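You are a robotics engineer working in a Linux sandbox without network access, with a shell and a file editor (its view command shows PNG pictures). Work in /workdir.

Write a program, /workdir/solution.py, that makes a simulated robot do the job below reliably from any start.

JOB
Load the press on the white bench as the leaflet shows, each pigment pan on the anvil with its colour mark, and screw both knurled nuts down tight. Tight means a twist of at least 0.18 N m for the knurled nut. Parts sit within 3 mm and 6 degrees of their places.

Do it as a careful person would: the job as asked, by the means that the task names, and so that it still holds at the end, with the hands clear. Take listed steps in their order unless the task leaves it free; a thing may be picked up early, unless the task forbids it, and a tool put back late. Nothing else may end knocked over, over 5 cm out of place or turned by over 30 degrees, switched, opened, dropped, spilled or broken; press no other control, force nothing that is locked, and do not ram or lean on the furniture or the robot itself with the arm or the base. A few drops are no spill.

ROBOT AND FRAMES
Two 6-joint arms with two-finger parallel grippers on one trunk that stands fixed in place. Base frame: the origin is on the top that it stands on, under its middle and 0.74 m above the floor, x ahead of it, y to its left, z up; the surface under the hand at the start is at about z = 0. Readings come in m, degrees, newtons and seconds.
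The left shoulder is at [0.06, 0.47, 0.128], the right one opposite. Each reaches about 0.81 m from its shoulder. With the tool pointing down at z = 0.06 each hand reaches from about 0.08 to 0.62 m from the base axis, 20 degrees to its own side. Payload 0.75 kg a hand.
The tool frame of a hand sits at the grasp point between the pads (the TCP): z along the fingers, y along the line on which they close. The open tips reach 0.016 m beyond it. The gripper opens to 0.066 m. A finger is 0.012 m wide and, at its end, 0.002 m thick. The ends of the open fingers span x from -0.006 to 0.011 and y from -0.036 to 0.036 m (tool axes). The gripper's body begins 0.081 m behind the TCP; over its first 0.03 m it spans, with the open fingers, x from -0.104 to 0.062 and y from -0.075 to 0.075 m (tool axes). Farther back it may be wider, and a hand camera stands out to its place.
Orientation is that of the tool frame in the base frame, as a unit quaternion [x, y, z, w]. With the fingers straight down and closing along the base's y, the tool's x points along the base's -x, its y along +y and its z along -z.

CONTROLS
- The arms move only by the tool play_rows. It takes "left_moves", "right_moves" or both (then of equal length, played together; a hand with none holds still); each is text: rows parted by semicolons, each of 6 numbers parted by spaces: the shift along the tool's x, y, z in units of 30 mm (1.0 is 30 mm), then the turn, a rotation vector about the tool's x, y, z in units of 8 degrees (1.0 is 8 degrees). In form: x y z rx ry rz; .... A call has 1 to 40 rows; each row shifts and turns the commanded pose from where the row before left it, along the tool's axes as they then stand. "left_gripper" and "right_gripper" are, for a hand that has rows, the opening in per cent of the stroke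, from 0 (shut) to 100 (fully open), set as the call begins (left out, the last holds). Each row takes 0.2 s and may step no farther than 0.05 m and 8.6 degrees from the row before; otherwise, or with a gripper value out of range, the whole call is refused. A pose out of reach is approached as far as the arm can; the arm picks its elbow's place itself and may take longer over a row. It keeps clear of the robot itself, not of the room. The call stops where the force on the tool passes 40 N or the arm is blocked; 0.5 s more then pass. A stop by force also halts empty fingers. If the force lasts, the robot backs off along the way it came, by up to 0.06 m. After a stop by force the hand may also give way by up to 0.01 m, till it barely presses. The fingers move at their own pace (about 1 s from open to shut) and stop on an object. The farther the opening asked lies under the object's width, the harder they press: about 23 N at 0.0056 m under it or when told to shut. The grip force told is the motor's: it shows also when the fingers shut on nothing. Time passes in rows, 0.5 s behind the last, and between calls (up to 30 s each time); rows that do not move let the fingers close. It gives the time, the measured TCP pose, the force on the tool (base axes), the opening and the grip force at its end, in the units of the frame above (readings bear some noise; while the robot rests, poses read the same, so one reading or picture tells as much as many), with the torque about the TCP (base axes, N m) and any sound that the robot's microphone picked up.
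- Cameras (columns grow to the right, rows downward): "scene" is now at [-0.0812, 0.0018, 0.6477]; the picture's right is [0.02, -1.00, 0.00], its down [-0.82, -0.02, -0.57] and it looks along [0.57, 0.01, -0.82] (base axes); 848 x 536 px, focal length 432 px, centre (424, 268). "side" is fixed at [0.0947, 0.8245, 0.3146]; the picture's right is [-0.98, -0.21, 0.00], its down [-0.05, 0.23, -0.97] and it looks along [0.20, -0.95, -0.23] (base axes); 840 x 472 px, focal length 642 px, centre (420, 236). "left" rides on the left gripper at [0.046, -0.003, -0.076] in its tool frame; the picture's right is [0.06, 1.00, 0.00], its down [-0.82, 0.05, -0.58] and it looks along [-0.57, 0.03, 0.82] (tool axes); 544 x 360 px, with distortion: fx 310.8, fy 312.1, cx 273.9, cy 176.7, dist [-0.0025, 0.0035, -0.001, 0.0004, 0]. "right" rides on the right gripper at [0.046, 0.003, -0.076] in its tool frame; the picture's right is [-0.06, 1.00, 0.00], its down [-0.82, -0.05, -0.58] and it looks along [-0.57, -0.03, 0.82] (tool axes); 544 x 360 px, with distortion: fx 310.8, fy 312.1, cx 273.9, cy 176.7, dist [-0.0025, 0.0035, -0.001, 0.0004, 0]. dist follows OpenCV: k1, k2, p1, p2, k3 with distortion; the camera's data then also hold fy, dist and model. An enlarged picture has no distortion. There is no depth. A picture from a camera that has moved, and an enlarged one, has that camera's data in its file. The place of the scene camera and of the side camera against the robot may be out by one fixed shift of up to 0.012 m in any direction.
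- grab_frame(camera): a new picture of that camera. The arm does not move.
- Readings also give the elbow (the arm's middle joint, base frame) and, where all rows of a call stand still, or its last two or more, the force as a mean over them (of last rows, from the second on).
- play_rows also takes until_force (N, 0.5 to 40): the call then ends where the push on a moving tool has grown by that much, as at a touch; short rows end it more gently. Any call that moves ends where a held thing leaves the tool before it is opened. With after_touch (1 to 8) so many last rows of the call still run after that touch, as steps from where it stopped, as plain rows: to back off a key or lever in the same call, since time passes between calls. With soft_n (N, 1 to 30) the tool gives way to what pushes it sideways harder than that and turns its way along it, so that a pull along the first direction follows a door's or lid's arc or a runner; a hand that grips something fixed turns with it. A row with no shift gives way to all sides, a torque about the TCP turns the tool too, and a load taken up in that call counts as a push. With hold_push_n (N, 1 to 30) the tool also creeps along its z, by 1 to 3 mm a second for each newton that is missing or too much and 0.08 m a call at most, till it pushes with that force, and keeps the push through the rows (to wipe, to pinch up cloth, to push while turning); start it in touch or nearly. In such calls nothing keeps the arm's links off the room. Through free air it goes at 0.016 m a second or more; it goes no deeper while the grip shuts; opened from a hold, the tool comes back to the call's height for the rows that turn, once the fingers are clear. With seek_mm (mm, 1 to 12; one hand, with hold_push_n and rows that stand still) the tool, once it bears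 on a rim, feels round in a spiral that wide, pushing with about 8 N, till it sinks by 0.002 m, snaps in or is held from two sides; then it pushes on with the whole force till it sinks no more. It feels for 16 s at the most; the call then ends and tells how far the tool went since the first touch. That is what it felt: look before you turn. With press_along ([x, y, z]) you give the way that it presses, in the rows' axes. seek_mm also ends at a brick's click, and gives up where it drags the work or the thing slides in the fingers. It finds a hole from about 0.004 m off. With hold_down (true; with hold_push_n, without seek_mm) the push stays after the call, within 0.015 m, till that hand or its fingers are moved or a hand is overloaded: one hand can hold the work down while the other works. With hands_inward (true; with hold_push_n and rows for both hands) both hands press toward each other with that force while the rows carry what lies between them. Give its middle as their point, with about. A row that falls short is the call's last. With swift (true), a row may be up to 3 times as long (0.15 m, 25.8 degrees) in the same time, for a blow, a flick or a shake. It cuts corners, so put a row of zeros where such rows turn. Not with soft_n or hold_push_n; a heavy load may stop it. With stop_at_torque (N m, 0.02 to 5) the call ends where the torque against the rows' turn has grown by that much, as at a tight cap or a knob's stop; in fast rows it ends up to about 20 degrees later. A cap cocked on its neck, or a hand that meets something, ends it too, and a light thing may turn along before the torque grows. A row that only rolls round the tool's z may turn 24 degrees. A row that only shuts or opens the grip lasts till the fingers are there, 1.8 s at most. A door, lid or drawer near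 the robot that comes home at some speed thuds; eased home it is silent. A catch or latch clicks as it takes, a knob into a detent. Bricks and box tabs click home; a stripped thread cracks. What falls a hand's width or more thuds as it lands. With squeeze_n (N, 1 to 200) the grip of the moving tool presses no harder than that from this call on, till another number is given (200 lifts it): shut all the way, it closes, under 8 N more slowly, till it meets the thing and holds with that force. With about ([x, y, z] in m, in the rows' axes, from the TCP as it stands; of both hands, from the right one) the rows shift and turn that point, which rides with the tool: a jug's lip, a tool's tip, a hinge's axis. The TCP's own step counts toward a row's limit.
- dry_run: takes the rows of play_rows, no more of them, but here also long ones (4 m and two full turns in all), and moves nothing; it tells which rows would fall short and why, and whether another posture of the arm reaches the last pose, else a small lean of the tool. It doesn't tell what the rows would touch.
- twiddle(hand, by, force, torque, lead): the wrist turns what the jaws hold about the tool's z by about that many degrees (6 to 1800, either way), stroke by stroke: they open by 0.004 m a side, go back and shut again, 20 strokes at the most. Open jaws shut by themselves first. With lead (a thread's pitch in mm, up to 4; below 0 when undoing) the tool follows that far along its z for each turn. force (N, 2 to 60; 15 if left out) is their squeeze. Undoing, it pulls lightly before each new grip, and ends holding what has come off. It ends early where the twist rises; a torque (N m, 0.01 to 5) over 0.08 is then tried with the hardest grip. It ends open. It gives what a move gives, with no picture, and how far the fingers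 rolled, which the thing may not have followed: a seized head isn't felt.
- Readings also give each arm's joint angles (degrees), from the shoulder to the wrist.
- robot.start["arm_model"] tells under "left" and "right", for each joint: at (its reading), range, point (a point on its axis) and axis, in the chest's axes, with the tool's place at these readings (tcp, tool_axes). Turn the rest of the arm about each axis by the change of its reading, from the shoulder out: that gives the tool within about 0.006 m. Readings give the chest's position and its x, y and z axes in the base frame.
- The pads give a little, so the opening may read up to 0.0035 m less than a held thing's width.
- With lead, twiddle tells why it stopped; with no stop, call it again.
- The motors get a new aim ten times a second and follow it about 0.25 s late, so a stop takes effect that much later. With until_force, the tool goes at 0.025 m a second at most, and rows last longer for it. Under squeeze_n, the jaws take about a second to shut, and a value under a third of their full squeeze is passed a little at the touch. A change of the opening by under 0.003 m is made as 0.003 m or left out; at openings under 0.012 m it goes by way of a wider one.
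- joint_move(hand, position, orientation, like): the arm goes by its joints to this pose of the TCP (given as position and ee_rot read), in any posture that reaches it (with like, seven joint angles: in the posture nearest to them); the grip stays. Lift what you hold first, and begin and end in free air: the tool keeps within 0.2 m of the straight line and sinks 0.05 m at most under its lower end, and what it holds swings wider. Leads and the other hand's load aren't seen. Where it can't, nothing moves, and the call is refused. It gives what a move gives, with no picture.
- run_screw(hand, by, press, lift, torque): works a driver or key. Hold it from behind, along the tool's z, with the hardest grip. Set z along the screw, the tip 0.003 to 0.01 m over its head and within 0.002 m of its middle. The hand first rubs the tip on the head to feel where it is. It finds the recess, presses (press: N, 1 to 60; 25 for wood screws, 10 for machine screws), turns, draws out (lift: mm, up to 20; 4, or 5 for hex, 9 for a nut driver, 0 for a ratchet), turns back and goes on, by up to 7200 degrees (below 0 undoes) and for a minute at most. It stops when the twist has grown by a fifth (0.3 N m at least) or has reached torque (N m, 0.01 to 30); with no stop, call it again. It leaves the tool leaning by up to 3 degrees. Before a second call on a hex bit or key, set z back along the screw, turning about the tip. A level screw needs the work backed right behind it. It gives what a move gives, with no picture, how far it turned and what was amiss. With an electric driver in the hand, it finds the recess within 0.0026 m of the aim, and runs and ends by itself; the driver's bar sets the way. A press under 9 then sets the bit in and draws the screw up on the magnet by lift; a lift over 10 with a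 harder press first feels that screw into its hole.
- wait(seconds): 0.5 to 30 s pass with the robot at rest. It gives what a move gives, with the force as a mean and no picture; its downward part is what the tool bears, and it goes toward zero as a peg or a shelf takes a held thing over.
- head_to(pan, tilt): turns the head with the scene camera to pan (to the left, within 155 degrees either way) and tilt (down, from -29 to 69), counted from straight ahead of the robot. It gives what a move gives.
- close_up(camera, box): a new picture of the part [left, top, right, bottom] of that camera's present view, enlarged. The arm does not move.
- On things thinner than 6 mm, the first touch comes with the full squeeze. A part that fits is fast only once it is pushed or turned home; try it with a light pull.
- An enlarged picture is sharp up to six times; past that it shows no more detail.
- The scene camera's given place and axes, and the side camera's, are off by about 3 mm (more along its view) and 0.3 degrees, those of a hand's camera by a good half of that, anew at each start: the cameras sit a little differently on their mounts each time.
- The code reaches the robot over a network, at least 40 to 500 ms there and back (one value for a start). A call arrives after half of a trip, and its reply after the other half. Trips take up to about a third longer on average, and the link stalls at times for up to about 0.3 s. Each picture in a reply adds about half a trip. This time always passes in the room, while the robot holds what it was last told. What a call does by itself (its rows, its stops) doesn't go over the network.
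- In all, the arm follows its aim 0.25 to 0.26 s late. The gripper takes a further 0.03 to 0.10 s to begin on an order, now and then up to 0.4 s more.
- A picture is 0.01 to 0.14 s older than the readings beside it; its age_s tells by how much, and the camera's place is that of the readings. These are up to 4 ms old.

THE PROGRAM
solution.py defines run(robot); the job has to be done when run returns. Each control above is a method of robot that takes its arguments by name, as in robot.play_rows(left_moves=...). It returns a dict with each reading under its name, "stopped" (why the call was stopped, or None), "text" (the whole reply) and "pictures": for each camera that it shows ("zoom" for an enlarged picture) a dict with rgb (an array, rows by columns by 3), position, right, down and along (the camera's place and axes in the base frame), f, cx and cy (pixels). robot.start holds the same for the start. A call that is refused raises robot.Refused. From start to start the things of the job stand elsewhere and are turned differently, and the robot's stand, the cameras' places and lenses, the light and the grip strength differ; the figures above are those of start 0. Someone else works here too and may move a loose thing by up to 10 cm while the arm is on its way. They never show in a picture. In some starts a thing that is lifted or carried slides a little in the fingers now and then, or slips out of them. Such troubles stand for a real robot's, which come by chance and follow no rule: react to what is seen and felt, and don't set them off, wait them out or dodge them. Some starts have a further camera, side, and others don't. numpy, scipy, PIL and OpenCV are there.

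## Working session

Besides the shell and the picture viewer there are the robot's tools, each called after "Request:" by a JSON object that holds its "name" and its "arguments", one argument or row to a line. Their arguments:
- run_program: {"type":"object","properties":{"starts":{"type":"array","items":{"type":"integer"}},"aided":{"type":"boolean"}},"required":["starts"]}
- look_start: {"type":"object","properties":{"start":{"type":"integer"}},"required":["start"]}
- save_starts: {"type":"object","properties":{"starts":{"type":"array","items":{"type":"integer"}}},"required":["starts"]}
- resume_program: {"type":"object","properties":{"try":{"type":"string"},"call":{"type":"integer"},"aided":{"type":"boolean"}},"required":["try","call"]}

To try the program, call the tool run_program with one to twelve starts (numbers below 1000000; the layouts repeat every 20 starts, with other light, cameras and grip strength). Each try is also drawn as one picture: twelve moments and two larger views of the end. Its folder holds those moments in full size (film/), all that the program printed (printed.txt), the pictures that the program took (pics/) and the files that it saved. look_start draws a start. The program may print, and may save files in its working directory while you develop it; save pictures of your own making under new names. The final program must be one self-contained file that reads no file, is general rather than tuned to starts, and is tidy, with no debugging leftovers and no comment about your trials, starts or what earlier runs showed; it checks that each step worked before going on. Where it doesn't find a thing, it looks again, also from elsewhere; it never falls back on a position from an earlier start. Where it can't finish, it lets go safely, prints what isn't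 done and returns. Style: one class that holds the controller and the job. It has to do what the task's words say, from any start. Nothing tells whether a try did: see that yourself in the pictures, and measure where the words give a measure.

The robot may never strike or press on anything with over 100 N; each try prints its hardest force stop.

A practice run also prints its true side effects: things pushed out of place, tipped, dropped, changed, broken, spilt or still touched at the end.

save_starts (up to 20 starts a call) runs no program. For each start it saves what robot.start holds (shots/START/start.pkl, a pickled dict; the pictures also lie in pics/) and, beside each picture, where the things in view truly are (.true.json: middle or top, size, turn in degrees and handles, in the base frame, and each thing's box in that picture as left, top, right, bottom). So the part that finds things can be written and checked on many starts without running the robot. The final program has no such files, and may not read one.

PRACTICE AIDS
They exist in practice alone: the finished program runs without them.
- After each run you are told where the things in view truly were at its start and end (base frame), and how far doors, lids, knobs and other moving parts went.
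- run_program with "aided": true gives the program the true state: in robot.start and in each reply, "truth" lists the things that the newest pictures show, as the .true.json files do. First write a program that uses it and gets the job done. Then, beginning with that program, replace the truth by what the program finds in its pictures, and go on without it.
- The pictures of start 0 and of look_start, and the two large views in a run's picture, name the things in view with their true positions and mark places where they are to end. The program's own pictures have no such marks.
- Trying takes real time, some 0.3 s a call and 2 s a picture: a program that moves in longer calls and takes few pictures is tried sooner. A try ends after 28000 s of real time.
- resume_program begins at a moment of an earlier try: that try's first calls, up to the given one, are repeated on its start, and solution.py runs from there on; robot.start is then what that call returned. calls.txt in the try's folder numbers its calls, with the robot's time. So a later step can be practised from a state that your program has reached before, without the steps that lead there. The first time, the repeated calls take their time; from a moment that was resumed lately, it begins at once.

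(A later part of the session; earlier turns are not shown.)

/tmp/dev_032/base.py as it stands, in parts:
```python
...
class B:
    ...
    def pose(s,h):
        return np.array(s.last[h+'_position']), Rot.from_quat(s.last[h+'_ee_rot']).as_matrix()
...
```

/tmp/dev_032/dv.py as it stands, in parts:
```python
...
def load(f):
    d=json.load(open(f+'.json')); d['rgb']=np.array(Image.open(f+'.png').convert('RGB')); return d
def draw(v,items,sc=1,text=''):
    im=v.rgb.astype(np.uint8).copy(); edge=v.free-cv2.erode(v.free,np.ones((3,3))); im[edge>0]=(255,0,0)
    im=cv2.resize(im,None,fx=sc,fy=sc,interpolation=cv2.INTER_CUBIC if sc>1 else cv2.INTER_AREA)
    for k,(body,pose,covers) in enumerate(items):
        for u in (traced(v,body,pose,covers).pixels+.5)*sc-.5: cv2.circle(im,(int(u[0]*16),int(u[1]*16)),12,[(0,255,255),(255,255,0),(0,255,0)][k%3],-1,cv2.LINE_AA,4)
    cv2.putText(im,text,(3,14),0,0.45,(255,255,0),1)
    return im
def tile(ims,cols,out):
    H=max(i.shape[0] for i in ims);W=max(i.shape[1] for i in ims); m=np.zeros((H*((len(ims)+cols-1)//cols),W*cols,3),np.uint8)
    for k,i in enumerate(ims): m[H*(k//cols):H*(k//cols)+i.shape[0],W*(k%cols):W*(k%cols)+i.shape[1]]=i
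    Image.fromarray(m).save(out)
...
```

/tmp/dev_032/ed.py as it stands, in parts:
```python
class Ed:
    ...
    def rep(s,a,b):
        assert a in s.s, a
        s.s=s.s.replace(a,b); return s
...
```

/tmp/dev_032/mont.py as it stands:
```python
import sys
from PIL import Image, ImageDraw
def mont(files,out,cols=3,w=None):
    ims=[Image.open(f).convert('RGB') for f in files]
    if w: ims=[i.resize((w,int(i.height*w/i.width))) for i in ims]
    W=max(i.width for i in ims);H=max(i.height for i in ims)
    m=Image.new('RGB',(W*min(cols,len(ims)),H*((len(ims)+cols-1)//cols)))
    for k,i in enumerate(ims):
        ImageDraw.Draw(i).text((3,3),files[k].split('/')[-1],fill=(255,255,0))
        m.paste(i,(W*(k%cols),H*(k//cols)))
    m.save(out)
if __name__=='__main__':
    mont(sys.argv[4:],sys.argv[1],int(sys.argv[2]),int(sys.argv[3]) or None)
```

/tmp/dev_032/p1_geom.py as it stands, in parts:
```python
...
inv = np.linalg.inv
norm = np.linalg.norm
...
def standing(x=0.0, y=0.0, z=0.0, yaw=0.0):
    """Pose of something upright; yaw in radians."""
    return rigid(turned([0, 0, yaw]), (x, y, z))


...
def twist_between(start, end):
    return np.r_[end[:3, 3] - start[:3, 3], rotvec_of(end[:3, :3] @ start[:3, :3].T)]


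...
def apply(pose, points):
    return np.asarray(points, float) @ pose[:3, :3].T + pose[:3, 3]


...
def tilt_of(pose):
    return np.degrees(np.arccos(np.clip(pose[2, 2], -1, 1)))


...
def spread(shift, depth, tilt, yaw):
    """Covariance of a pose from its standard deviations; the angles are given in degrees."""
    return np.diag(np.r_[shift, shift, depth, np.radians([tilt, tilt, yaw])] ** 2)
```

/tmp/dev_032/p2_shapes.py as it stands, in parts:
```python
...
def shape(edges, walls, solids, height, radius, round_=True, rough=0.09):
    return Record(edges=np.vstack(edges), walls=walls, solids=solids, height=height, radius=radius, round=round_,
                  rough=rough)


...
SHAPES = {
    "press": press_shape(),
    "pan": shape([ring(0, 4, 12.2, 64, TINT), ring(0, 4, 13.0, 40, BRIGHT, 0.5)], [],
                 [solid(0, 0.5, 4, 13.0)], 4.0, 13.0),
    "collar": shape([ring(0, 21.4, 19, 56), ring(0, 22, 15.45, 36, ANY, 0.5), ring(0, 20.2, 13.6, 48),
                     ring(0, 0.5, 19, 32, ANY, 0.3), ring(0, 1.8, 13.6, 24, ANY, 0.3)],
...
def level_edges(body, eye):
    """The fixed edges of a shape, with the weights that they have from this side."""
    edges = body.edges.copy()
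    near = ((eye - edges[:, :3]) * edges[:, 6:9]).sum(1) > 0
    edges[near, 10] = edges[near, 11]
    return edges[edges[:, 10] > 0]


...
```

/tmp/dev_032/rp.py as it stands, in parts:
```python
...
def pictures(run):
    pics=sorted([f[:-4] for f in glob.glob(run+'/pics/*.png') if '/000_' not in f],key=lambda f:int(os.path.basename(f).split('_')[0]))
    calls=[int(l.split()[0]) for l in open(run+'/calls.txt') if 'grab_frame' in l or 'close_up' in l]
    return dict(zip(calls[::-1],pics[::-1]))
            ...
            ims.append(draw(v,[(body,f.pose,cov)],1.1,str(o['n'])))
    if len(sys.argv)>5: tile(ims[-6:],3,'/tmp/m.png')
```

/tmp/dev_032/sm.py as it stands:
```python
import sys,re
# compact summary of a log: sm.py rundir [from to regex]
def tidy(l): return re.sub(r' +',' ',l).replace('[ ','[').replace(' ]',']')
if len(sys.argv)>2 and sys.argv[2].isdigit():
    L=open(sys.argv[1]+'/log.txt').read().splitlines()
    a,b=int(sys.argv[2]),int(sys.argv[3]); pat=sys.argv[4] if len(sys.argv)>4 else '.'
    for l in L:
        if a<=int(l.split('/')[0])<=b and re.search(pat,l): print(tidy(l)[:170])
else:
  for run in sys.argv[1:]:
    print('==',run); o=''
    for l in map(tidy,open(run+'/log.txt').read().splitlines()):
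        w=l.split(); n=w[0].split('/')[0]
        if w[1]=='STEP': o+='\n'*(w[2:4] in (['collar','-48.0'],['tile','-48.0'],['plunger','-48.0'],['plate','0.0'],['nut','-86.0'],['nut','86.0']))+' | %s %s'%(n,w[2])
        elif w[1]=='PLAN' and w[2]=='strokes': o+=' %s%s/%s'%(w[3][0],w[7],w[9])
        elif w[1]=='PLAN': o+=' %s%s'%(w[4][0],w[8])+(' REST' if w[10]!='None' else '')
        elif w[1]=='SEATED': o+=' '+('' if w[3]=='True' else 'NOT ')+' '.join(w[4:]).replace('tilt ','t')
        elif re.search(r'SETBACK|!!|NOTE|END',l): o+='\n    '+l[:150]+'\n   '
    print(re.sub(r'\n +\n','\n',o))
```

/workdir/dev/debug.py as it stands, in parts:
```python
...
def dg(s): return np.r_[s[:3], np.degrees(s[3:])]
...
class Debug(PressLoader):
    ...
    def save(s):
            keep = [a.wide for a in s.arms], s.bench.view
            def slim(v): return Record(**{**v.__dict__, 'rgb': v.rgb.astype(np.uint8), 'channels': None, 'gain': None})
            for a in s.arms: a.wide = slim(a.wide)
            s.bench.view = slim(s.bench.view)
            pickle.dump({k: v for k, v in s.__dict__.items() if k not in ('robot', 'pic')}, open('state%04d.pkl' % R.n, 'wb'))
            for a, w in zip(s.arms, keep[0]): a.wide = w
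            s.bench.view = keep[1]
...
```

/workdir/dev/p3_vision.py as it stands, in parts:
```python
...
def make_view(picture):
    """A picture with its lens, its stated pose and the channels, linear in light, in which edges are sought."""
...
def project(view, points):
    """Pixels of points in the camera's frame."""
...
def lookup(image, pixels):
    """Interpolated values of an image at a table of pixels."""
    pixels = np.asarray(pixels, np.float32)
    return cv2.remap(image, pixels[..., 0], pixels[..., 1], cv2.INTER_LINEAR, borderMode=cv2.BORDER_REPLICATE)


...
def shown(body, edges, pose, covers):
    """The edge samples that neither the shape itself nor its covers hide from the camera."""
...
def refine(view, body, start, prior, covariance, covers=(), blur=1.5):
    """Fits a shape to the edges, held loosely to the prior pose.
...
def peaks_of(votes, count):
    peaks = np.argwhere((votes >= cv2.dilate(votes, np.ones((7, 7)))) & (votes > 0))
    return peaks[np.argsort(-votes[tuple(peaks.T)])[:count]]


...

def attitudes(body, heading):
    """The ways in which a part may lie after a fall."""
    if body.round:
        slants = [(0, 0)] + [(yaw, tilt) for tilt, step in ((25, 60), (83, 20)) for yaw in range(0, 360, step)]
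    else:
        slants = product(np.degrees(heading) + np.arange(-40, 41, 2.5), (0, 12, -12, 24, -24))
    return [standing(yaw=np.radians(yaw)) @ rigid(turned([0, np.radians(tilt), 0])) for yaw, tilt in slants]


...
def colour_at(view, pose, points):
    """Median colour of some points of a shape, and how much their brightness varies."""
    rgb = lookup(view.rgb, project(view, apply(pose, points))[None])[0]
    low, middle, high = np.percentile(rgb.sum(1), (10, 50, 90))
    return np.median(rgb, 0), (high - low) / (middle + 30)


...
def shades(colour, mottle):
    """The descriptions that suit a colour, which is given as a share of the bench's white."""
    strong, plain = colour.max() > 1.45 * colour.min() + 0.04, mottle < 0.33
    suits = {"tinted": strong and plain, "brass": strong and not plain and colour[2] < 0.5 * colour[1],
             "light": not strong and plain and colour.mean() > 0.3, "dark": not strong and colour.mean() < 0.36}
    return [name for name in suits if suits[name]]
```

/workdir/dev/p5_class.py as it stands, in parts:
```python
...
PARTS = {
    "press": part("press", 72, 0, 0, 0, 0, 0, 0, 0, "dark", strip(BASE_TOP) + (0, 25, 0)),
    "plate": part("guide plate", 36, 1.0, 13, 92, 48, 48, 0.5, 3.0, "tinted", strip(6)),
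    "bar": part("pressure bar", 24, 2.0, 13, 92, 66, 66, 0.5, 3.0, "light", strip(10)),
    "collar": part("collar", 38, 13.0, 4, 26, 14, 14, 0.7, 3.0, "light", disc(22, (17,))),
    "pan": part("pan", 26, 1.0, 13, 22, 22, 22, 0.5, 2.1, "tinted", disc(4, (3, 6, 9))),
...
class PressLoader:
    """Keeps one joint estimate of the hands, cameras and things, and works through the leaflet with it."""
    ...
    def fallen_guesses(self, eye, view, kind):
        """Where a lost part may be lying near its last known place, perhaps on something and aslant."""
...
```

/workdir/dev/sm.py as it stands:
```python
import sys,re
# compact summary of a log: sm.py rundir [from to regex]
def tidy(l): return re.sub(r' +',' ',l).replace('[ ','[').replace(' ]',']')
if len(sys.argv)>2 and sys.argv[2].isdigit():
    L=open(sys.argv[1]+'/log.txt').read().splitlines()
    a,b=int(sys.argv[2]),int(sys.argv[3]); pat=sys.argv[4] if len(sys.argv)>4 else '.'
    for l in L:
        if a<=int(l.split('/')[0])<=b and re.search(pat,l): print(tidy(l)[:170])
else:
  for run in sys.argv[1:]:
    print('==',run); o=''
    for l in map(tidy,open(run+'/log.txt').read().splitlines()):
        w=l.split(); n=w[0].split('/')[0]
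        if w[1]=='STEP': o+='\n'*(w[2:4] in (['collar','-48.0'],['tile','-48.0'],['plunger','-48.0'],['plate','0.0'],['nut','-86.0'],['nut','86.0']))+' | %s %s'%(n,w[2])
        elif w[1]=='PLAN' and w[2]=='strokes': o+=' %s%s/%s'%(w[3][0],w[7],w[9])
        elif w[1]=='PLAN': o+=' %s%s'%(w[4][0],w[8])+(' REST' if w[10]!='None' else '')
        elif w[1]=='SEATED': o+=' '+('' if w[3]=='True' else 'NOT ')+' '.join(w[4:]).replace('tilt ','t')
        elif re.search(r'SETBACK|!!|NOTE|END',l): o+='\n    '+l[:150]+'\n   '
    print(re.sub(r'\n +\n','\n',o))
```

```bash
cd /workdir; cat > dev/t10.py <<'E'
from rp import *
run=sys.argv[1]; P=pictures(run)
ims=[]
for n in map(int,sys.argv[2:]):
    if n in P:
        print(n,P[n]); im=load(P[n])['rgb']; sc=640/im.shape[1]; im=cv2.resize(im,None,fx=sc,fy=sc,interpolation=cv2.INTER_AREA); cv2.putText(im,str(n),(3,14),0,0.5,(255,0,0),1); ims.append(im)
tile(ims,2,'/tmp/m.png')
E
cd dev; python3 t10.py ../runs/033_start2 507 511 513 524; cp /tmp/m.png /tmp/m1.png; python3 sm.py ../runs/033_start5 255 400 'NOTE|SETBACK|SURVEY|STEP' ; grep -n "grab_frame\|close_up" ../runs/033_start5/calls.txt | awk '$1+0>262 && $1+0<300' | cut -c1-110
```

```text
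507 ../runs/033_start2/pics/557_scene
511 ../runs/033_start2/pics/561_zoom
513 ../runs/033_start2/pics/563_right
524 ../runs/033_start2/pics/574_left
255/557 NOTE drop tile [264. -12. 95.] on press [51. 2.]
262/565 STEP plunger -48.0
272/595 NOTE drop plunger [210. -82. 135.] on press [20. -81.]
276/601 SETBACK the plunger has slipped out of the fingers
277/603 SURVEY
284/610 NOTE found [('plunger', [147, 5, 65], 92)]
287/624 SETBACK the plunger is not in sight
288/627 SURVEY
295/633 NOTE found [('plunger', [237, -41, 38], 11)]
300/646 SETBACK the plunger is not in sight
301/650 SURVEY
308/656 NOTE found [('plunger', [149, 4, 58], 91)]
311/670 SETBACK the plunger is not in sight
312/673 SURVEY
319/679 NOTE found [('plunger', [261, -41, -10], 19)]
323/692 NOTE lies plunger [253. -41. 4.] tilt 19 on press [50. -30.] False
323/692 SETBACK the plunger lies where no hand can take it to its place
324/701 NOTE GAVE UP the plunger lies where no hand can take it to its place
324/701 STEP plunger 0.0
333/721 NOTE drop plunger [243. -184. 134.] on press [83. -169.]
337/728 SETBACK the plunger has slipped out of the fingers
338/730 SURVEY
345/734 NOTE found [('plunger', [245, -184, 4], 0)]
348/748 NOTE lies plunger [245. -184. 4.] tilt 0 on press [84. -168.] True
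376/800 STEP plunger 48.0
390/834 NOTE drop plunger [261. -12. 41.] on press [49. 1.]
397/842 STEP plate 0.0
265:265 577.8 s grab_frame
267:267 582.6 s close_up
280:280 610.3 s grab_frame
281:281 610.6 s close_up
282:282 610.9 s close_up
283:283 611.2 s close_up
284:284 611.5 s close_up
286:286 623.6 s grab_frame
287:287 624.5 s close_up
291:291 633.2 s grab_frame
292:292 633.5 s close_up
293:293 633.8 s close_up
294:294 634.1 s close_up
295:295 634.4 s close_up
297:297 645.6 s grab_frame
298:298 647.1 s close_up
299:299 647.6 s grab_frame
```

View /tmp/m1.png

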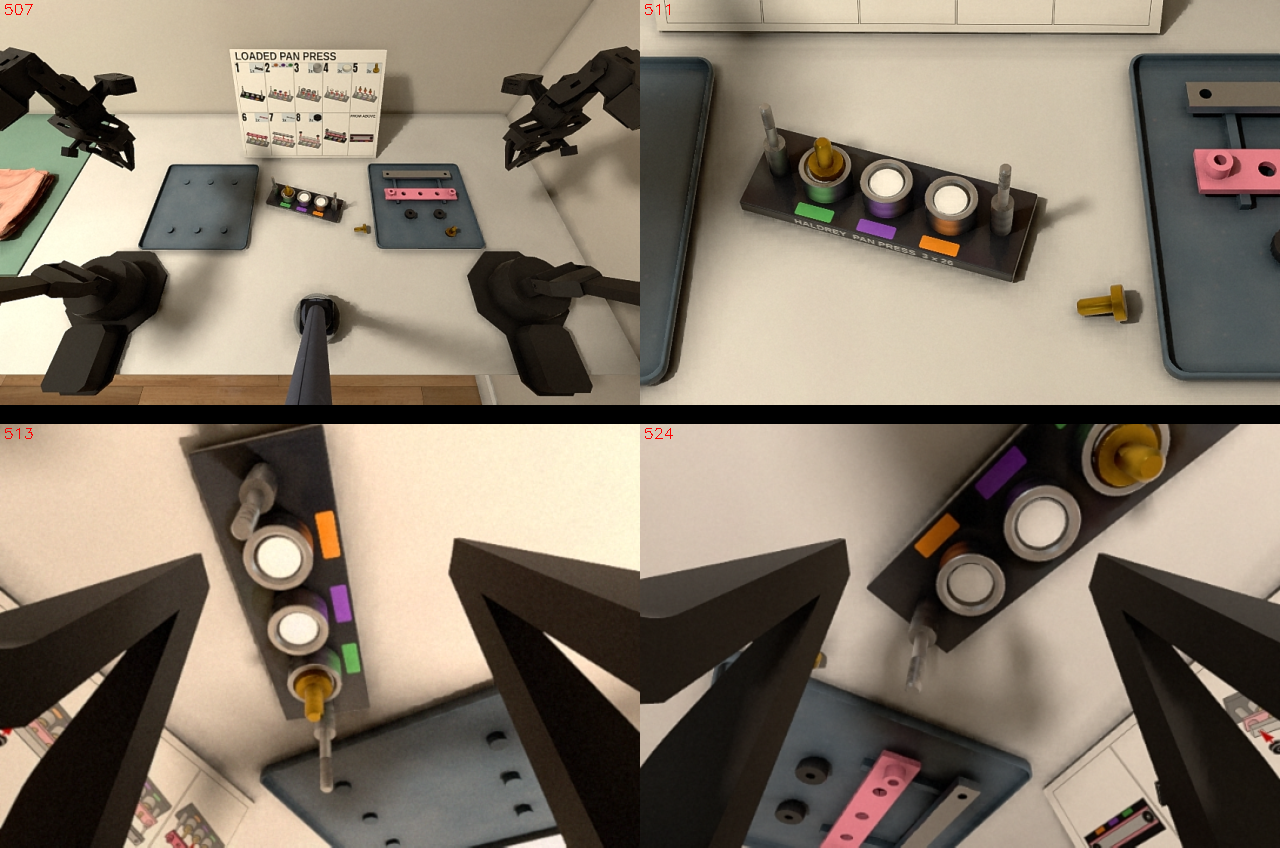

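```bash
cd /workdir/dev; cat > t11.py <<'E'
# offline sightings: t11.py run call kind x y
from rp import *
run,n,kind=sys.argv[1],int(sys.argv[2]),sys.argv[3]; x,y=map(float,sys.argv[4:6])
P=pictures(run); v=make_view(load(P[n])); eye=v.pose; body=SHAPES[kind]
s=PressLoader.__new__(PressLoader); s.lost={kind:standing(x,y,100)}; s.press=1; s.shapes=dict(SHAPES)
t=time.time(); G=s.fallen_guesses(eye,v,kind); print(len(G),time.time()-t)
white=np.percentile(v.rgb.reshape(-1,3),85,axis=0); items=[]
for p in G:
    w0=eye@p
    for _ in range(3): m=refine(v,body,p,p,spread(15,15,8,4)); p=m.pose
    c,mo=colour_at(v,p,PARTS[kind].face); w=eye@p
    whole=m.seen/shown(body,level_edges(body,inv(p)[:3,3]),p,())[:,10].sum()
    print(w0[:3,3].round(),'%.0f'%tilt_of(w0),'-> %.2f/%d whole %.2f'%(m.score,m.seen,whole),w[:3,3].round(),'tilt %.0f'%tilt_of(w),c/white,'%.2f'%mo,shades(c/white,mo))
    items.append((body,p,()))
Image.fromarray(draw(v,items,1.5)).save('/tmp/m.png')
E
python3 t11.py ../runs/033_start2 511 plunger 270 -5; python3 sm.py ../runs/033_start2 498 504 | head; python3 t11.py ../runs/033_start5 284 plunger 210 -82
```

```text
24 0.42595410346984863
[251.  33. 131.] 25 -> 0.46/112 whole 1.22 [246.  35. 139.] tilt 35 [1.16 1.17 1.18] 0.45 []
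[250.  41. 131.] 25 -> 0.49/112 whole 1.23 [250.  39. 133.] tilt 39 [1.15 1.16 1.17] 0.39 []
[242.   1. 126.] 25 -> 0.41/112 whole 1.22 [225.  -0. 152.] tilt 27 [1.14 1.14 1.16] 0.49 []
[256. -14.  37.] 83 -> 0.55/104 whole 1.24 [271. -12.   6.] tilt 69 [1.07 0.63 0.12] 0.76 ['brass']
[242.  -5. 126.] 25 -> 0.52/112 whole 1.23 [233.  -4. 141.] tilt 38 [1.13 1.14 1.15] 0.36 []
[322.  16. -21.] 83 -> 0.43/104 whole 1.24 [309.  16.   7.] tilt 84 [1.08 1.08 1.1 ] 0.43 []
[322. -21. -21.] 83 -> 0.45/111 whole 1.28 [332. -18. -47.] tilt 77 [0.75 0.74 0.74] 0.77 []
[253.   2.  34.] 25 -> 0.40/104 whole 1.22 [266.   1.  16.] tilt 32 [1.05 0.62 0.13] 0.55 ['brass']
[234. -18. 121.] 83 -> 0.41/105 whole 1.24 [248. -16.  96.] tilt 76 [0.9  0.91 0.93] 0.58 []
[268. -63.  43.] 83 -> 0.62/119 whole 1.20 [256. -62.  63.] tilt 85 [0.42 0.39 0.38] 0.22 ['light']
[307.  85.  68.] 25 -> 0.58/112 whole 1.22 [291.  80.  85.] tilt 20 [0.49 0.35 0.03] 0.69 ['brass']
[245.   1. 128.] 83 -> 0.47/104 whole 1.24 [243.   0. 130.] tilt 72 [1.14 1.15 1.16] 0.20 ['light']
[334.  28. -13.] 83 -> 0.49/110 whole 1.12 [358.  35. -61.] tilt 74 [0.77 0.77 0.77] 0.80 []
[334.  66. -13.] 83 -> 0.46/104 whole 1.25 [344.  67. -27.] tilt 90 [0.66 0.64 0.62] 0.70 []
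[345.  76.  -7.] 83 -> 0.50/110 whole 1.12 [347.  80. -19.] tilt 73 [0.19 0.07 0.02] 2.62 ['brass']
[242.   3. 126.] 25 -> 0.46/104 whole 1.25 [249.   3. 112.] tilt 27 [1.14 1.14 1.15] 0.29 ['light']
[295.  36.  61.] 25 -> 0.47/112 whole 1.21 [250.  35. 133.] tilt 38 [1.15 1.17 1.17] 0.46 []
[252.  53. 132.] 83 -> 0.44/99 whole 1.25 [242.  52. 142.] tilt 78 [0.07 0.07 0.08] 3.13 ['dark']
[276.  15.  49.] 83 -> 0.41/99 whole 1.25 [295.  16.  19.] tilt 90 [0.67 0.63 0.62] 0.62 []
[244.  21. 127.] 83 -> 0.40/101 whole 1.13 [248.  19. 131.] tilt 89 [0.93 0.95 0.97] 0.86 []
[308. -68. -30.] 83 -> 0.58/107 whole 1.13 [257. -62.  61.] tilt 85 [0.42 0.4  0.39] 0.20 ['light']
[352.  86.  -2.] 25 -> 0.52/112 whole 1.23 [330.  84.  29.] tilt 23 [0.45 0.3  0.04] 0.59 ['brass']
[227. -47. 116.] 83 -> 0.46/102 whole 1.20 [209. -44. 152.] tilt 89 [0.52 0.51 0.53] 0.60 []
[353.  95.  -1.] 25 -> 0.58/112 whole 1.22 [295.  80.  80.] tilt 19 [0.48 0.34 0.03] 0.68 ['brass']
498/1070 mv 5 z69.1 miss [3.1 1.1 2.9 0.1 -0.1 -0.] bias [-0.8 -4.5 -4.4 -1.5 0.6 0.1] F [1.7 1.3 -8.3] w10.8 post [132. 50. 14.]
498/1070 sight
498/1070 travel
499/1075 NOTE drop plunger [282. -49. 141.] on press [96. -2.]
500/1076 !! play_rows None {'heard': 'thud'}
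502/1079 mv 25 z147.7 miss [14.6 40.8 -54.2 -2.1 1.8 0.9] bias [0. 0. 0. 0. 0. 0.] F [4.5 7.7 -0.4] w0.0 post [52. 84. 8.]
502/1079 set_grip 23.0
503/1081 SETBACK the plunger has slipped out of the fingers
504/1083 mv 4 z232.1 miss [2.8 1.4 -12.1 -1.2 0.4 -0.4] bias [0. 0. 0. 0. 0. 0.] F [-0.3 0.8 -6.] w23.1 post [48. 89. 8.]
504/1083 SURVEY
24 0.4359300136566162
[271. -24. -11.] 83 -> 0.46/104 whole 1.24 [279. -25. -29.] tilt 79 [0.09 0.04 0.02] 0.44 []
[233. -19.  59.] 83 -> 0.49/104 whole 1.24 [230. -20.  61.] tilt 84 [0.08 0.02 0.  ] 0.60 ['brass']
[166.   5.  17.] 83 -> 0.54/117 whole 1.25 [151.   6.  49.] tilt 91 [0.13 0.2  0.12] 0.94 ['dark']
[232. -10. -35.] 83 -> 0.50/105 whole 1.23 [208.  -8.  13.] tilt 88 [0.05 0.02 0.03] 1.06 ['dark']
[201.  -8.  39.] 83 -> 0.49/101 whole 1.24 [213.  -9.   9.] tilt 87 [0.06 0.02 0.04] 0.94 ['dark']
[237. -10.  62.] 25 -> 0.47/112 whole 1.26 [249.  -7.  43.] tilt 37 [1.11 1.17 1.2 ] 0.15 ['light']
[226. -50.  55.] 83 -> 0.65/113 whole 1.31 [216. -50.  77.] tilt 86 [0.45 0.45 0.44] 0.34 []
[174.   1. 116.] 25 -> 0.46/108 whole 1.22 [182.   3. 104.] tilt 37 [1.11 1.18 1.21] 0.44 []
[170.   6. 114.] 0 -> 0.46/106 whole 1.23 [156.   5. 146.] tilt 6 [1.11 1.18 1.2 ] 0.45 []
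[201. -11. 133.] 25 -> 0.40/112 whole 1.23 [187.  -9. 159.] tilt 28 [1.1  1.17 1.18] 0.45 []
[139.  13.  94.] 25 -> 0.37/112 whole 1.22 [142.  14.  89.] tilt 32 [1.11 1.2  1.21] 0.25 ['light']
[190.   6. -61.] 83 -> 0.46/110 whole 1.20 [199.   6. -87.] tilt 91 [0.01 0.01 0.  ] 3.07 ['dark']
[174.   6. 116.] 25 -> 0.42/112 whole 1.23 [145.   3. 172.] tilt 22 [1.09 1.17 1.19] 0.46 []
[137.  17.  94.] 25 -> 0.43/111 whole 1.22 [150.  17.  67.] tilt 29 [1.09 1.17 1.19] 0.27 ['light']
[158. -25.  13.] 83 -> 0.73/119 whole 1.20 [147. -26.  48.] tilt 85 [0.57 0.59 0.62] 0.14 ['light']
[154. -23.  10.] 83 -> 0.73/119 whole 1.20 [147. -25.  40.] tilt 85 [0.59 0.61 0.64] 0.12 ['light']
[260. -21. -18.] 83 -> 0.49/101 whole 1.24 [255. -21.  -7.] tilt 90 [0.09 0.06 0.05] 1.17 ['dark']
[236.  -7.  61.] 25 -> 0.45/104 whole 1.24 [220.  -7.  88.] tilt 24 [1.11 1.17 1.19] 0.17 ['light']
[ 264. -181.   79.] 25 -> 0.44/112 whole 1.22 [ 265. -181.   81.] tilt 39 [0.12 0.11 0.12] 0.81 ['dark']
[ 219. -123.  -43.] 25 -> 0.38/112 whole 1.22 [ 192. -111.   10.] tilt 17 [0.34 0.26 0.02] 0.95 ['brass']
[260. -39. -18.] 0 -> 0.46/104 whole 1.24 [272. -41. -39.] tilt 3 [0.97 0.58 0.12] 0.76 ['brass']
[241.   1. -30.] 25 -> 0.46/107 whole 1.23 [216.   1.  24.] tilt 27 [1.11 1.2  1.2 ] 0.03 ['light']
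[276. -44.  -8.] 83 -> 0.53/105 whole 1.24 [304. -45. -56.] tilt 96 [0.48 0.25 0.03] 1.29 ['brass']
[242.  -6.  65.] 25 -> 0.42/112 whole 1.22 [223. -10.  96.] tilt 21 [1.11 1.18 1.2 ] 0.54 []
```

```bash
cd /workdir/dev; python3 sm.py ../runs/033_start2 | cut -c1-200 | head -70; cat > t12.py <<'E'
from rp import *
def changed(view, earlier):
    pixels = np.stack(np.meshgrid(*map(np.arange, view.size)), -1)
    rays = np.pad((pixels - view.centre) / view.focal, ((0, 0), (0, 0), (0, 1)), constant_values=1) @ view.pose[:3, :3].T
    points = view.pose[:3, 3] + rays * (view.pose[2, 3] - 10) / np.maximum(-rays[..., 2:], 0.1)
    zoom = view.focal[0] / earlier.focal[0]
    before = lookup(earlier.rgb, project(earlier, apply(inv(earlier.pose), points)))
    return norm(cv2.GaussianBlur(view.rgb - before, (0, 0), zoom), axis=2)
run=sys.argv[1]; P=pictures(run); first=min(n for n in P if 'scene' in P[n]); e=make_view(load(P[first])); ims=[]
for n in map(int,sys.argv[2:]):
    v=make_view(load(P[n])); d=changed(v,e); print(n,np.percentile(d,(50,75,90)), twist_between(v.pose,e.pose))
    ims+= [v.rgb.astype(np.uint8), np.dstack([np.clip(d*5,0,255)]*2+[(d>20)*255]).astype(np.uint8)]
tile([cv2.resize(i,None,fx=640/i.shape[1],fy=640/i.shape[1],interpolation=cv2.INTER_AREA) for i in ims],2,'/tmp/m.png')
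E
python3 t12.py ../runs/033_start2 509 511
```

```text
== ../runs/033_start2
 | 14 pan l0 [0.6 -0.1 0.1] t0.3 | 44 pan l0 [0.9 0.4 0.] t0.3 | 77 pan l0 [1.5 0.7 0.2] t0.2
 | 111 collar l0
    129/284 NOTE drop collar [330. 89. 35.] on press [-50. 2.]
    [0.1 -0.5 -0.5] t0.1 | 136 collar l0
    146/318 NOTE drop collar [309. 189. 136.] on press [-139. -47.]
    147/319 !! play_rows None {'heard': 'thud'}
    150/325 SETBACK the collar has slipped out of the fingers
    170/365 NOTE found [('collar', [248, 185, 19], 92)]
    173/372 NOTE lies collar [246. 187. 21.] tilt 91 on press [-119. -107.] False
    l-40 REST
    174/382 !! play_rows None {'left hand out of reach, approached as far as the arm can': 'row 30 (row 30: joint 5 at its end (1 is at the shoulder); sho
    175/383 !! play_rows None {'left hand out of reach, approached as far as the arm can': 'row 3 (row 3: joint 5 at its end (1 is at the shoulder); short
    176/384 !! play_rows None {'left hand out of reach, approached as far as the arm can': 'row 3 (row 3: joint 5 at its end (1 is at the shoulder); short
    177/386 !! play_rows None {'left hand out of reach, approached as far as the arm can': 'row 3 (row 3: joint 5 at its end (1 is at the shoulder); short
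    177/386 SETBACK the left arm is stopped on its way
    178/387 !! play_rows None {'left hand out of reach, approached as far as the arm can': 'row 2 (row 2: joint 5 at its end (1 is at the shoulder); short
    181/394 NOTE lies collar [246. 187. 20.] tilt 91 on press [-119. -107.] False
    l-40 REST
    182/403 !! play_rows None {'left hand out of reach, approached as far as the arm can': 'row 29 (row 29: joint 5 at its end (1 is at the shoulder); sho
    183/405 !! play_rows None {'left hand out of reach, approached as far as the arm can': 'row 3 (row 3: joint 5 at its end (1 is at the shoulder); short
    184/406 !! play_rows None {'left hand out of reach, approached as far as the arm can': 'row 3 (row 3: joint 5 at its end (1 is at the shoulder); short
    185/407 !! play_rows None {'left hand out of reach, approached as far as the arm can': 'row 3 (row 3: joint 5 at its end (1 is at the shoulder); short
    185/407 SETBACK the left arm is stopped on its way
    186/408 !! play_rows None {'left hand out of reach, approached as far as the arm can': 'row 2 (row 2: joint 5 at its end (1 is at the shoulder); short
    189/416 NOTE lies collar [246. 187. 20.] tilt 91 on press [-120. -107.] False
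    l-40 REST l0 [-0.8 -0.4 -0.5] t0.3 | 243 collar l0
    257/568 NOTE drop collar [301. -1. 69.] on press [45. 2.]
    [0.1 0.5 -0.7] t0.1
 | 264 tile l0
    280/616 !! play_rows stopped in row 5 (left hand): the held thing left the tool; the commanded pose is now the measured one {}
    281/618 SETBACK the tile has slipped out of the fingers
    289/625 NOTE found [('tile', [387, 260, 10], 0)]
    292/636 NOTE lies tile [387. 259. 12.] tilt 9 on press [-229. 7.] False
    l0
    301/657 NOTE drop tile [388. 261. 25.] on press [-230. 7.]
    305/663 SETBACK the tile has slipped out of the fingers
    313/670 NOTE found [('tile', [389, 261, 10], 0)]
    316/681 NOTE lies tile [388. 261. 12.] tilt 9 on press [-231. 8.] False
    l0 [-1.1 -1.3 0.6] t0.2 | 350 tile l0
    359/773 NOTE drop tile [378. 310. 128.] on press [-275. -16.]
    363/780 SETBACK the tile has slipped out of the fingers
    371/786 NOTE found [('tile', [370, 291, 10], 0)]
    374/796 NOTE lies tile [374. 294. 5.] tilt 9 on press [-258. -15.] False
    l0 [-1.2 -0.3 0.1] t3.2 | 403 tile l0
    418/898 NOTE drop tile [301. -1. 48.] on press [45. 1.]
    [-1.7 0.2 0.6] t4.7
 | 425 plunger r24
    439/947 NOTE drop plunger [328. 87. 68.] on press [-48. 1.]
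    449/960 SETBACK the plunger is not in sight
    457/970 NOTE found [('plunger', [319, 91, 37], 11)]
    460/983 NOTE lies plunger [320. 91. 35.] tilt 12 on press [-49. -8.] False
    l0 [0.5 -0.1 -0.1] t0.1 | 488 plunger r8
    499/1075 NOTE drop plunger [282. -49. 141.] on press [96. -2.]
    500/1076 !! play_rows None {'heard': 'thud'}
    503/1081 SETBACK the plunger has slipped out of the fingers
    511/1088 NOTE found [('plunger', [268, -13, 9], 69)]
    514/1100 SETBACK the plunger is not in sight
    522/1110 NOTE found [('plunger', [280, 22, 9], 83)]
    526/1122 NOTE lies plunger [277. 22. 7.] tilt 73 on press [29. -28.] False
    526/1122 SETBACK the plunger lies where no hand can take it to its place
    534/1136 NOTE found [('plunger', [280, 22, 9], 83)]
    538/1148 NOTE lies plunger [277. 24. 12.] tilt 78 on press [26. -29.] False
    538/1148 SETBACK the plunger lies where no hand can take it to its place
    546/1161 NOTE found [('plunger', [308, 6, 30], 72)]
    549/1174 SETBACK the plunger is not in sight
    550/1178 NOTE GAVE UP the plunger is not in sight
    | 550 plunger r0
    570/1221 NOTE drop plunger [295. -5. 53.] on press [49. -3.]
    [1.5 0.2 -0.] t0.2
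509 [ 4.57 11.18 24.68] [ 0.  -0.2  0.   0.  -0.  -0. ]
511 [ 4.82 11.45 27.95] [ 0.  -0.2  0.   0.  -0.  -0. ]
```

View /tmp/m.png

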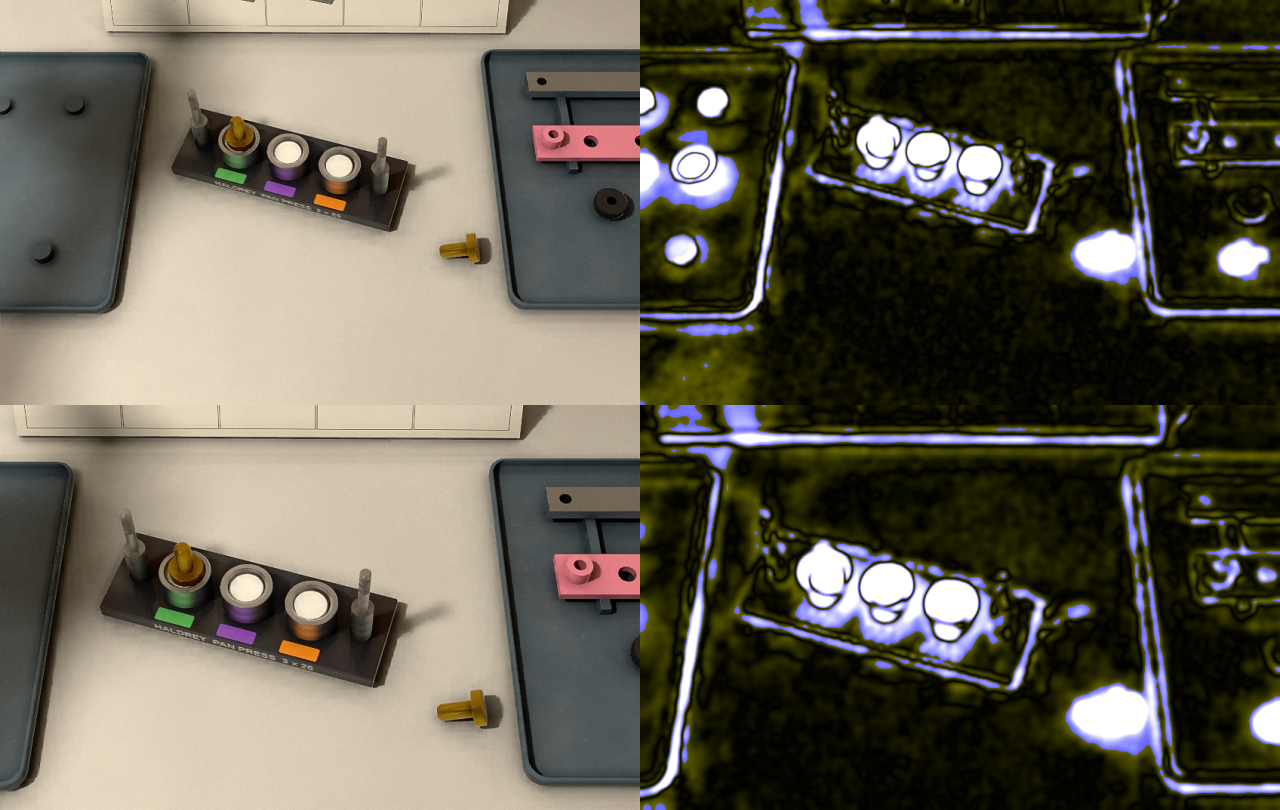

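```bash
cd /workdir/dev; cat ed.py; python3 sm.py ../runs/033_start2 173 243 'mv|ap |PLAN|put_down|pick|look|held' | cut -c1-150 | awk 'NR<8 || NR>22' | head -50; python3 - <<'E'
import pickle
d=pickle.load(open('/workdir/shots/0/start.pkl','rb')); print(d['arm_model']['left']['range'], d['arm_model']['left']['at'])
E
```

```text
class Ed:
    def __init__(s,f): s.f=f; s.s=open(f).read()
    def rep(s,a,b):
        assert a in s.s, a
        s.s=s.s.replace(a,b); return s
    def between(s,a,b,new):
        i=s.s.index(a); j=s.s.index(b,i+1) if b else len(s.s); s.s=s.s[:i]+new+s.s[j:]; return s
    def __enter__(s): return s
    def __exit__(s,t,*a):
        if t is None: open(s.f,'w').write(s.s)
173/372 PLAN collar 0.0 left cost 9.3 lean -40 rest [150. 0.] 1.0s
173/372 pick 3.141592653589793
174/382 mv 37 z75.9 miss [-1.9 -1.1 -80.5 1.4 0.9 3.4] bias [0. 0. 0. 0. 0. 0.] F [-3.8 14.5 -1.9] w48.9 post [47. 125. 145.]
175/383 mv 10 z75.9 miss [-0.8 -0.9 -78.4 1.1 0.5 3.3] bias [0. 0. 0. 0. 0. 0.] F [-3.5 10.2 -0.2] w48.9 post [47. 126. 145.]
176/384 mv 10 z75.9 miss [0.1 -0.5 -73.8 0.8 0.2 3.1] bias [0. 0. 0. 0. 0. 0.] F [-0.9 5.7 1.2] w48.9 post [47. 125. 146.]
177/386 mv 9 z75.9 miss [0.8 -0.8 -71.1 0.3 0.2 3.] bias [0. 0. 0. 0. 0. 0.] F [0.6 -1.2 4.6] w48.9 post [48. 125. 146.]
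178/387 mv 4 z166.1 miss [-3.4 -23.3 17.6 -0.1 0.2 -0.3] bias [0. 0. 0. 0. 0. 0.] F [-2.3 7.9 -3.2] w48.9 post [47. 126. 146.]
192/433 ap z58.0 miss [-4.1 1.6 -3.7 1.7 0.4 2.5] bias [0. 0. 0. 0. 0. 0.] F [1.3 -0.1 5.5] w48.9 post [71. 106. 153.]
193/435 ap z58.0 miss [0.5 -0.1 1.1 0.2 -0.4 0.3] bias [-3.2 1.1 -3.6 1.5 0.3 2.3] F [0.6 -2.5 2.9] w48.9 post [71. 107. 155.]
195/438 ap z27.6 miss [-0.3 1.5 -0.5 0.1 -0.3 0.1] bias [-3.2 1.1 -3.6 1.5 0.3 2.3] F [1.1 -0.6 3.7] w48.9 post [71. 104. 155.]
196/441 ap z27.6 miss [0.5 0.1 0.4 0.2 0.1 0.2] bias [-3.5 2.4 -4.1 1.6 0. 2.4] F [1.4 -0.5 3.8] w48.9 post [72. 103. 156.]
198/444 mv 5 z61.8 miss [0.5 -1.7 3.5 0.3 -0. -0.1] bias [-3.5 2.4 -4.1 1.6 0. 2.4] F [1. -5.2 -8.] w35.7 post [72. 107. 154.]
198/444 put_down
199/452 mv 32 z66.5 miss [4.8 -4.5 -5. 1.3 0.2 2.1] bias [0. 0. 0. 0. 0. 0.] F [1.5 -0.8 4.3] w35.7 post [97. 44. 86.]
200/452 held [8.8 0.2 -2.7 -0.1 -39.8 -0.]
202/457 ap z33.6 miss [4.5 -2.4 -5.7 1.2 0.2 1.8] bias [0. 0. 0. 0. 0. 0.] F [1.3 0.1 4.8] w35.7 post [97. 40. 81.]
203/459 ap z33.6 miss [0.4 -0.4 -0.6 0.2 0.1 0.4] bias [3.8 -2.1 -5. 1.1 0.2 1.6] F [1.5 -0.9 4.2] w35.7 post [97. 40. 83.]
204/460 mv 2 z31.7 miss [0.4 -1.9 1.1 -0. -0.1 0.3] bias [3.9 -2.3 -5. 1.2 0.3 1.8] F [-2.1 4.4 1.9] w35.7 post [97. 40. 83.]
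205/462 mv 2 z29.2 miss [0.8 -2.7 1.8 -0.5 -0.3 0.2] bias [4.1 -3. -5. 1.2 0.2 1.9] F [-1.8 5.7 3.2] w35.7 post [97. 40. 83.]
206/463 mv 2 z26.7 miss [0.9 -2.4 3.3 -0.7 -0.4 0.3] bias [4.3 -4.1 -5. 1. 0.1 2.] F [-1.6 7.2 3.1] w35.7 post [97. 39. 83.]
207/465 mv 2 z24.2 miss [-1.6 1.8 -0.8 0.4 0. -0.] bias [4.7 -5. -5. 0.7 -0.1 2.1] F [1.6 -0.5 3.9] w35.7 post [97. 39. 82.]
208/466 mv 2 z21.7 miss [0.3 1.3 -0.8 0.5 -0. -0.1] bias [4. -4.3 -5. 0.9 -0.1 2.1] F [1.8 -1.3 5.4] w35.7 post [97. 38. 81.]
209/467 mv 2 z19.2 miss [0.4 1.7 -1. 0.5 -0. -0.1] bias [4.2 -3.8 -5. 1.1 -0.1 2.1] F [1.8 -0.7 4.4] w35.7 post [97. 38. 80.]
210/469 mv 2 z16.7 miss [-0.2 -0.1 -1.4 -0.1 0.2 0.2] bias [4.3 -3.2 -5. 1.3 -0.1 2.] F [-0.2 3.4 6.2] w35.7 post [97. 38. 81.]
211/470 mv 2 z14.2 miss [-0.3 0.8 -3.7 0.2 0.3 0.3] bias [4.3 -3.2 -5. 1.3 0. 2.1] F [-0.4 2.9 7.5] w35.7 post [97. 38. 81.]
212/471 mv 2 z11.7 miss [-0.7 2.4 -6.4 0.7 -0.1 -0.2] bias [4.2 -2.9 -5. 1.3 0.1 2.2] F [0.8 2.9 10.6] w35.7 post [97. 38. 80.]
214/475 mv 6 z46.4 miss [-3.9 4.6 -5.1 0.9 0.3 -0.4] bias [4.2 -2.9 -5. 1.3 0.1 2.2] F [4.4 -10.5 -4.9] w48.9 post [99. 42. 83.]
214/475 look collar
215/475 PLAN collar 0.0 left cost 0.2 lean 0 rest None 0.0s
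215/475 pick -2.617993877991495
216/484 mv 34 z88.2 miss [-2.3 -1.3 -8.5 1.3 0.3 0.6] bias [0. 0. 0. 0. 0. 0.] F [3.4 -17.1 -0.9] w48.9 post [63. 77. -13.]
216/484 look collar
218/490 ap z45.2 miss [1.6 -2.8 -3.9 1. 0.3 1.2] bias [0. 0. 0. 0. 0. 0.] F [0.2 0.4 3.3] w48.9 post [68. 68. -13.]
219/492 ap z45.2 miss [-0.3 0.1 -0.3 -0.1 -0.1 0.3] bias [1.6 -2.8 -3.6 0.9 0.3 1.1] F [0.9 -1.4 4.2] w48.9 post [66. 70. -13.]
221/495 ap z29.2 miss [-0.5 -0.2 -0.2 -0.1 -0. 0.1] bias [1.6 -2.8 -3.6 0.9 0.3 1.1] F [1.1 -1.5 5.2] w48.9 post [68. 67. -12.]
223/499 mv 5 z63.6 miss [-1.5 -1.2 -0.9 0.2 0.2 -0.] bias [1.6 -2.8 -3.6 0.9 0.3 1.1] F [0.4 -2.3 -6.9] w35.7 post [66. 72. -13.]
224/503 mv 17 z146.8 miss [1.1 -1.3 -0.7 0.4 -0.5 0.9] bias [0. 0. 0. 0. 0. 0.] F [-0.1 0.2 4.1] w35.7 post [51. 87. -50.]
225/503 held [-0. 0.2 -0.5 -0.2 -0.1 -0.1]
225/503 look press
227/509 ap z86.9 miss [2. -0. -0.3 0.7 -0.2 0.8] bias [0. 0. 0. 0. 0. 0.] F [-0.6 1.1 3.] w35.7 post [60. 77. -50.]
227/509 look press
229/513 ap z58.9 miss [1.7 -0.3 -0.5 0.4 -0.3 0.8] bias [0. 0. 0. 0. 0. 0.] F [0.6 -1.1 3.5] w35.7 post [62. 73. -50.]
230/515 ap z58.9 miss [-0.4 -0.7 0.1 0.1 -0. 0.2] bias [1.5 -0.4 -0.5 0.4 -0.3 0.7] F [1.7 -1.3 3.3] w35.7 post [62. 73. -49.]
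231/515 held [-0. 0.2 -0.5 -0.2 -0.1 -0.1]
231/515 look press
233/519 ap z57.4 miss [0.3 0.2 -0.3 0.1 -0.2 0.1] bias [1.5 -0.4 -0.5 0.4 -0.3 0.7] F [1.1 -1.5 4.] w35.7 post [62. 74. -49.]
234/520 mv 2 z55.1 miss [0.1 0.5 -0.4 0.1 -0.2 0.1] bias [1.6 -0.3 -0.5 0.4 -0.4 0.8] F [1.7 0. 4.] w35.7 post [62. 73. -49.]
235/522 mv 2 z52.6 miss [0.2 0.6 0.3 -0.1 -0.2 0.1] bias [1.7 -0.1 -0.5 0.4 -0.5 0.8] F [1.4 -1.6 4.5] w35.7 post [62. 73. -49.]
236/523 mv 2 z50.1 miss [0.7 -0.5 2.7 0.1 -0.2 0.1] bias [1.7 0.1 -0.5 0.4 -0.6 0.9] F [0.5 -0.4 2.6] w35.7 post [63. 72. -49.]
237/524 mv 2 z47.6 miss [-0.1 -0.1 0.7 -0.1 0.2 -0.] bias [2. -0.1 -0.5 0.4 -0.7 0.9] F [-0.1 0.4 3.6] w35.7 post [63. 72. -49.]
[[-175.0, 175.0], [-104.0, 70.0], [0.0, 0.0], [2.0, 178.0], [-175.0, 175.0], [-105.0, 126.0], [-175.0, 175.0]] [50.38, 7.93, 0.0, 72.39, -0.01, 100.53, 50.16]
```

```bash
cd /workdir/dev; python3 - <<'E'
from ed import Ed
with Ed('p3_vision.py') as e:
    e.rep('''def attitudes(body, heading):''','''def changes(view, earlier, count):
    """The points on the bench where a picture differs most from an earlier one that was taken alike."""
    rgb, before = view.rgb / view.rgb.mean(), earlier.rgb / earlier.rgb.mean()
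    beyond = np.maximum(rgb - cv2.dilate(before, None), cv2.erode(before, None) - rgb).max(2)
    pixels = peaks_of(cv2.GaussianBlur(np.clip(beyond - 0.04, 0, 0.25), (0, 0), 4) - 0.02, 4 * count)[:, ::-1]
    rays = np.c_[(pixels - view.centre) / view.focal, np.ones(len(pixels))] @ view.pose[:3, :3].T
    points = view.pose[:3, 3] + rays * (20 - view.pose[2, 3]) / rays[:, 2:]
    return [point for point in points if 40 < point[0] < 540 and abs(point[1]) < 540][:count]


def attitudes(body, heading):''')
    e.rep('(83, 20)','(97, 20)')
E
cat > t12.py <<'E'
from rp import *
run=sys.argv[1]; P=pictures(run); first=min(n for n in P if 'scene' in P[n]); e=make_view(load(P[first])); ims=[]
for n in map(int,sys.argv[2:]):
    v=make_view(load(P[n])); C=changes(v,e,40); print(n,len(C),dg(twist_between(v.pose,e.pose)).round(3), v.rgb.mean(), e.rgb.mean())
    im=v.rgb.astype(np.uint8).copy()
    for k,p in enumerate(C):
        u=project(v,apply(inv(v.pose),p)).astype(int); cv2.circle(im,tuple(map(int,u)),3,(255,0,0),1); cv2.putText(im,str(k),(int(u[0])+4,int(u[1])),0,0.35,(0,255,255),1)
    ims.append(im[100:400])
tile(ims,1,'/tmp/m.png')
E
grep -n head_to ../runs/033_start2/calls.txt | cut -c1-60| head -30 | tr '\n' ' '; python3 t12.py ../runs/033_start2 367 507; cp /tmp/m.png /tmp/m1.png; python3 t12.py ../runs/033_start5 280; python3 mont.py /tmp/m.png 1 1000 /tmp/m1.png /tmp/m.png
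```

```text
17:17 35.1 s head_to 153:153 332.1 s head_to 159:159 342.3 s head_to 284:284 625.3 s head_to 308:308 670.5 s head_to 366:366 785.5 s head_to 452:452 969.6 s head_to 506:506 1088.1 s head_to 517:517 1109.5 s head_to 529:529 1135.9 s head_to 541:541 1161.4 s head_to 598:598 1279.2 s head_to 367 22 [ 0.   -0.2   0.    0.   -0.01 -0.15] 134.20412 133.94804
507 22 [ 0.   -0.2   0.    0.   -0.01 -0.15] 134.6453 133.94804
280 19 [0. 0. 0. 0. 0. 0.] 128.47006 128.71228
```

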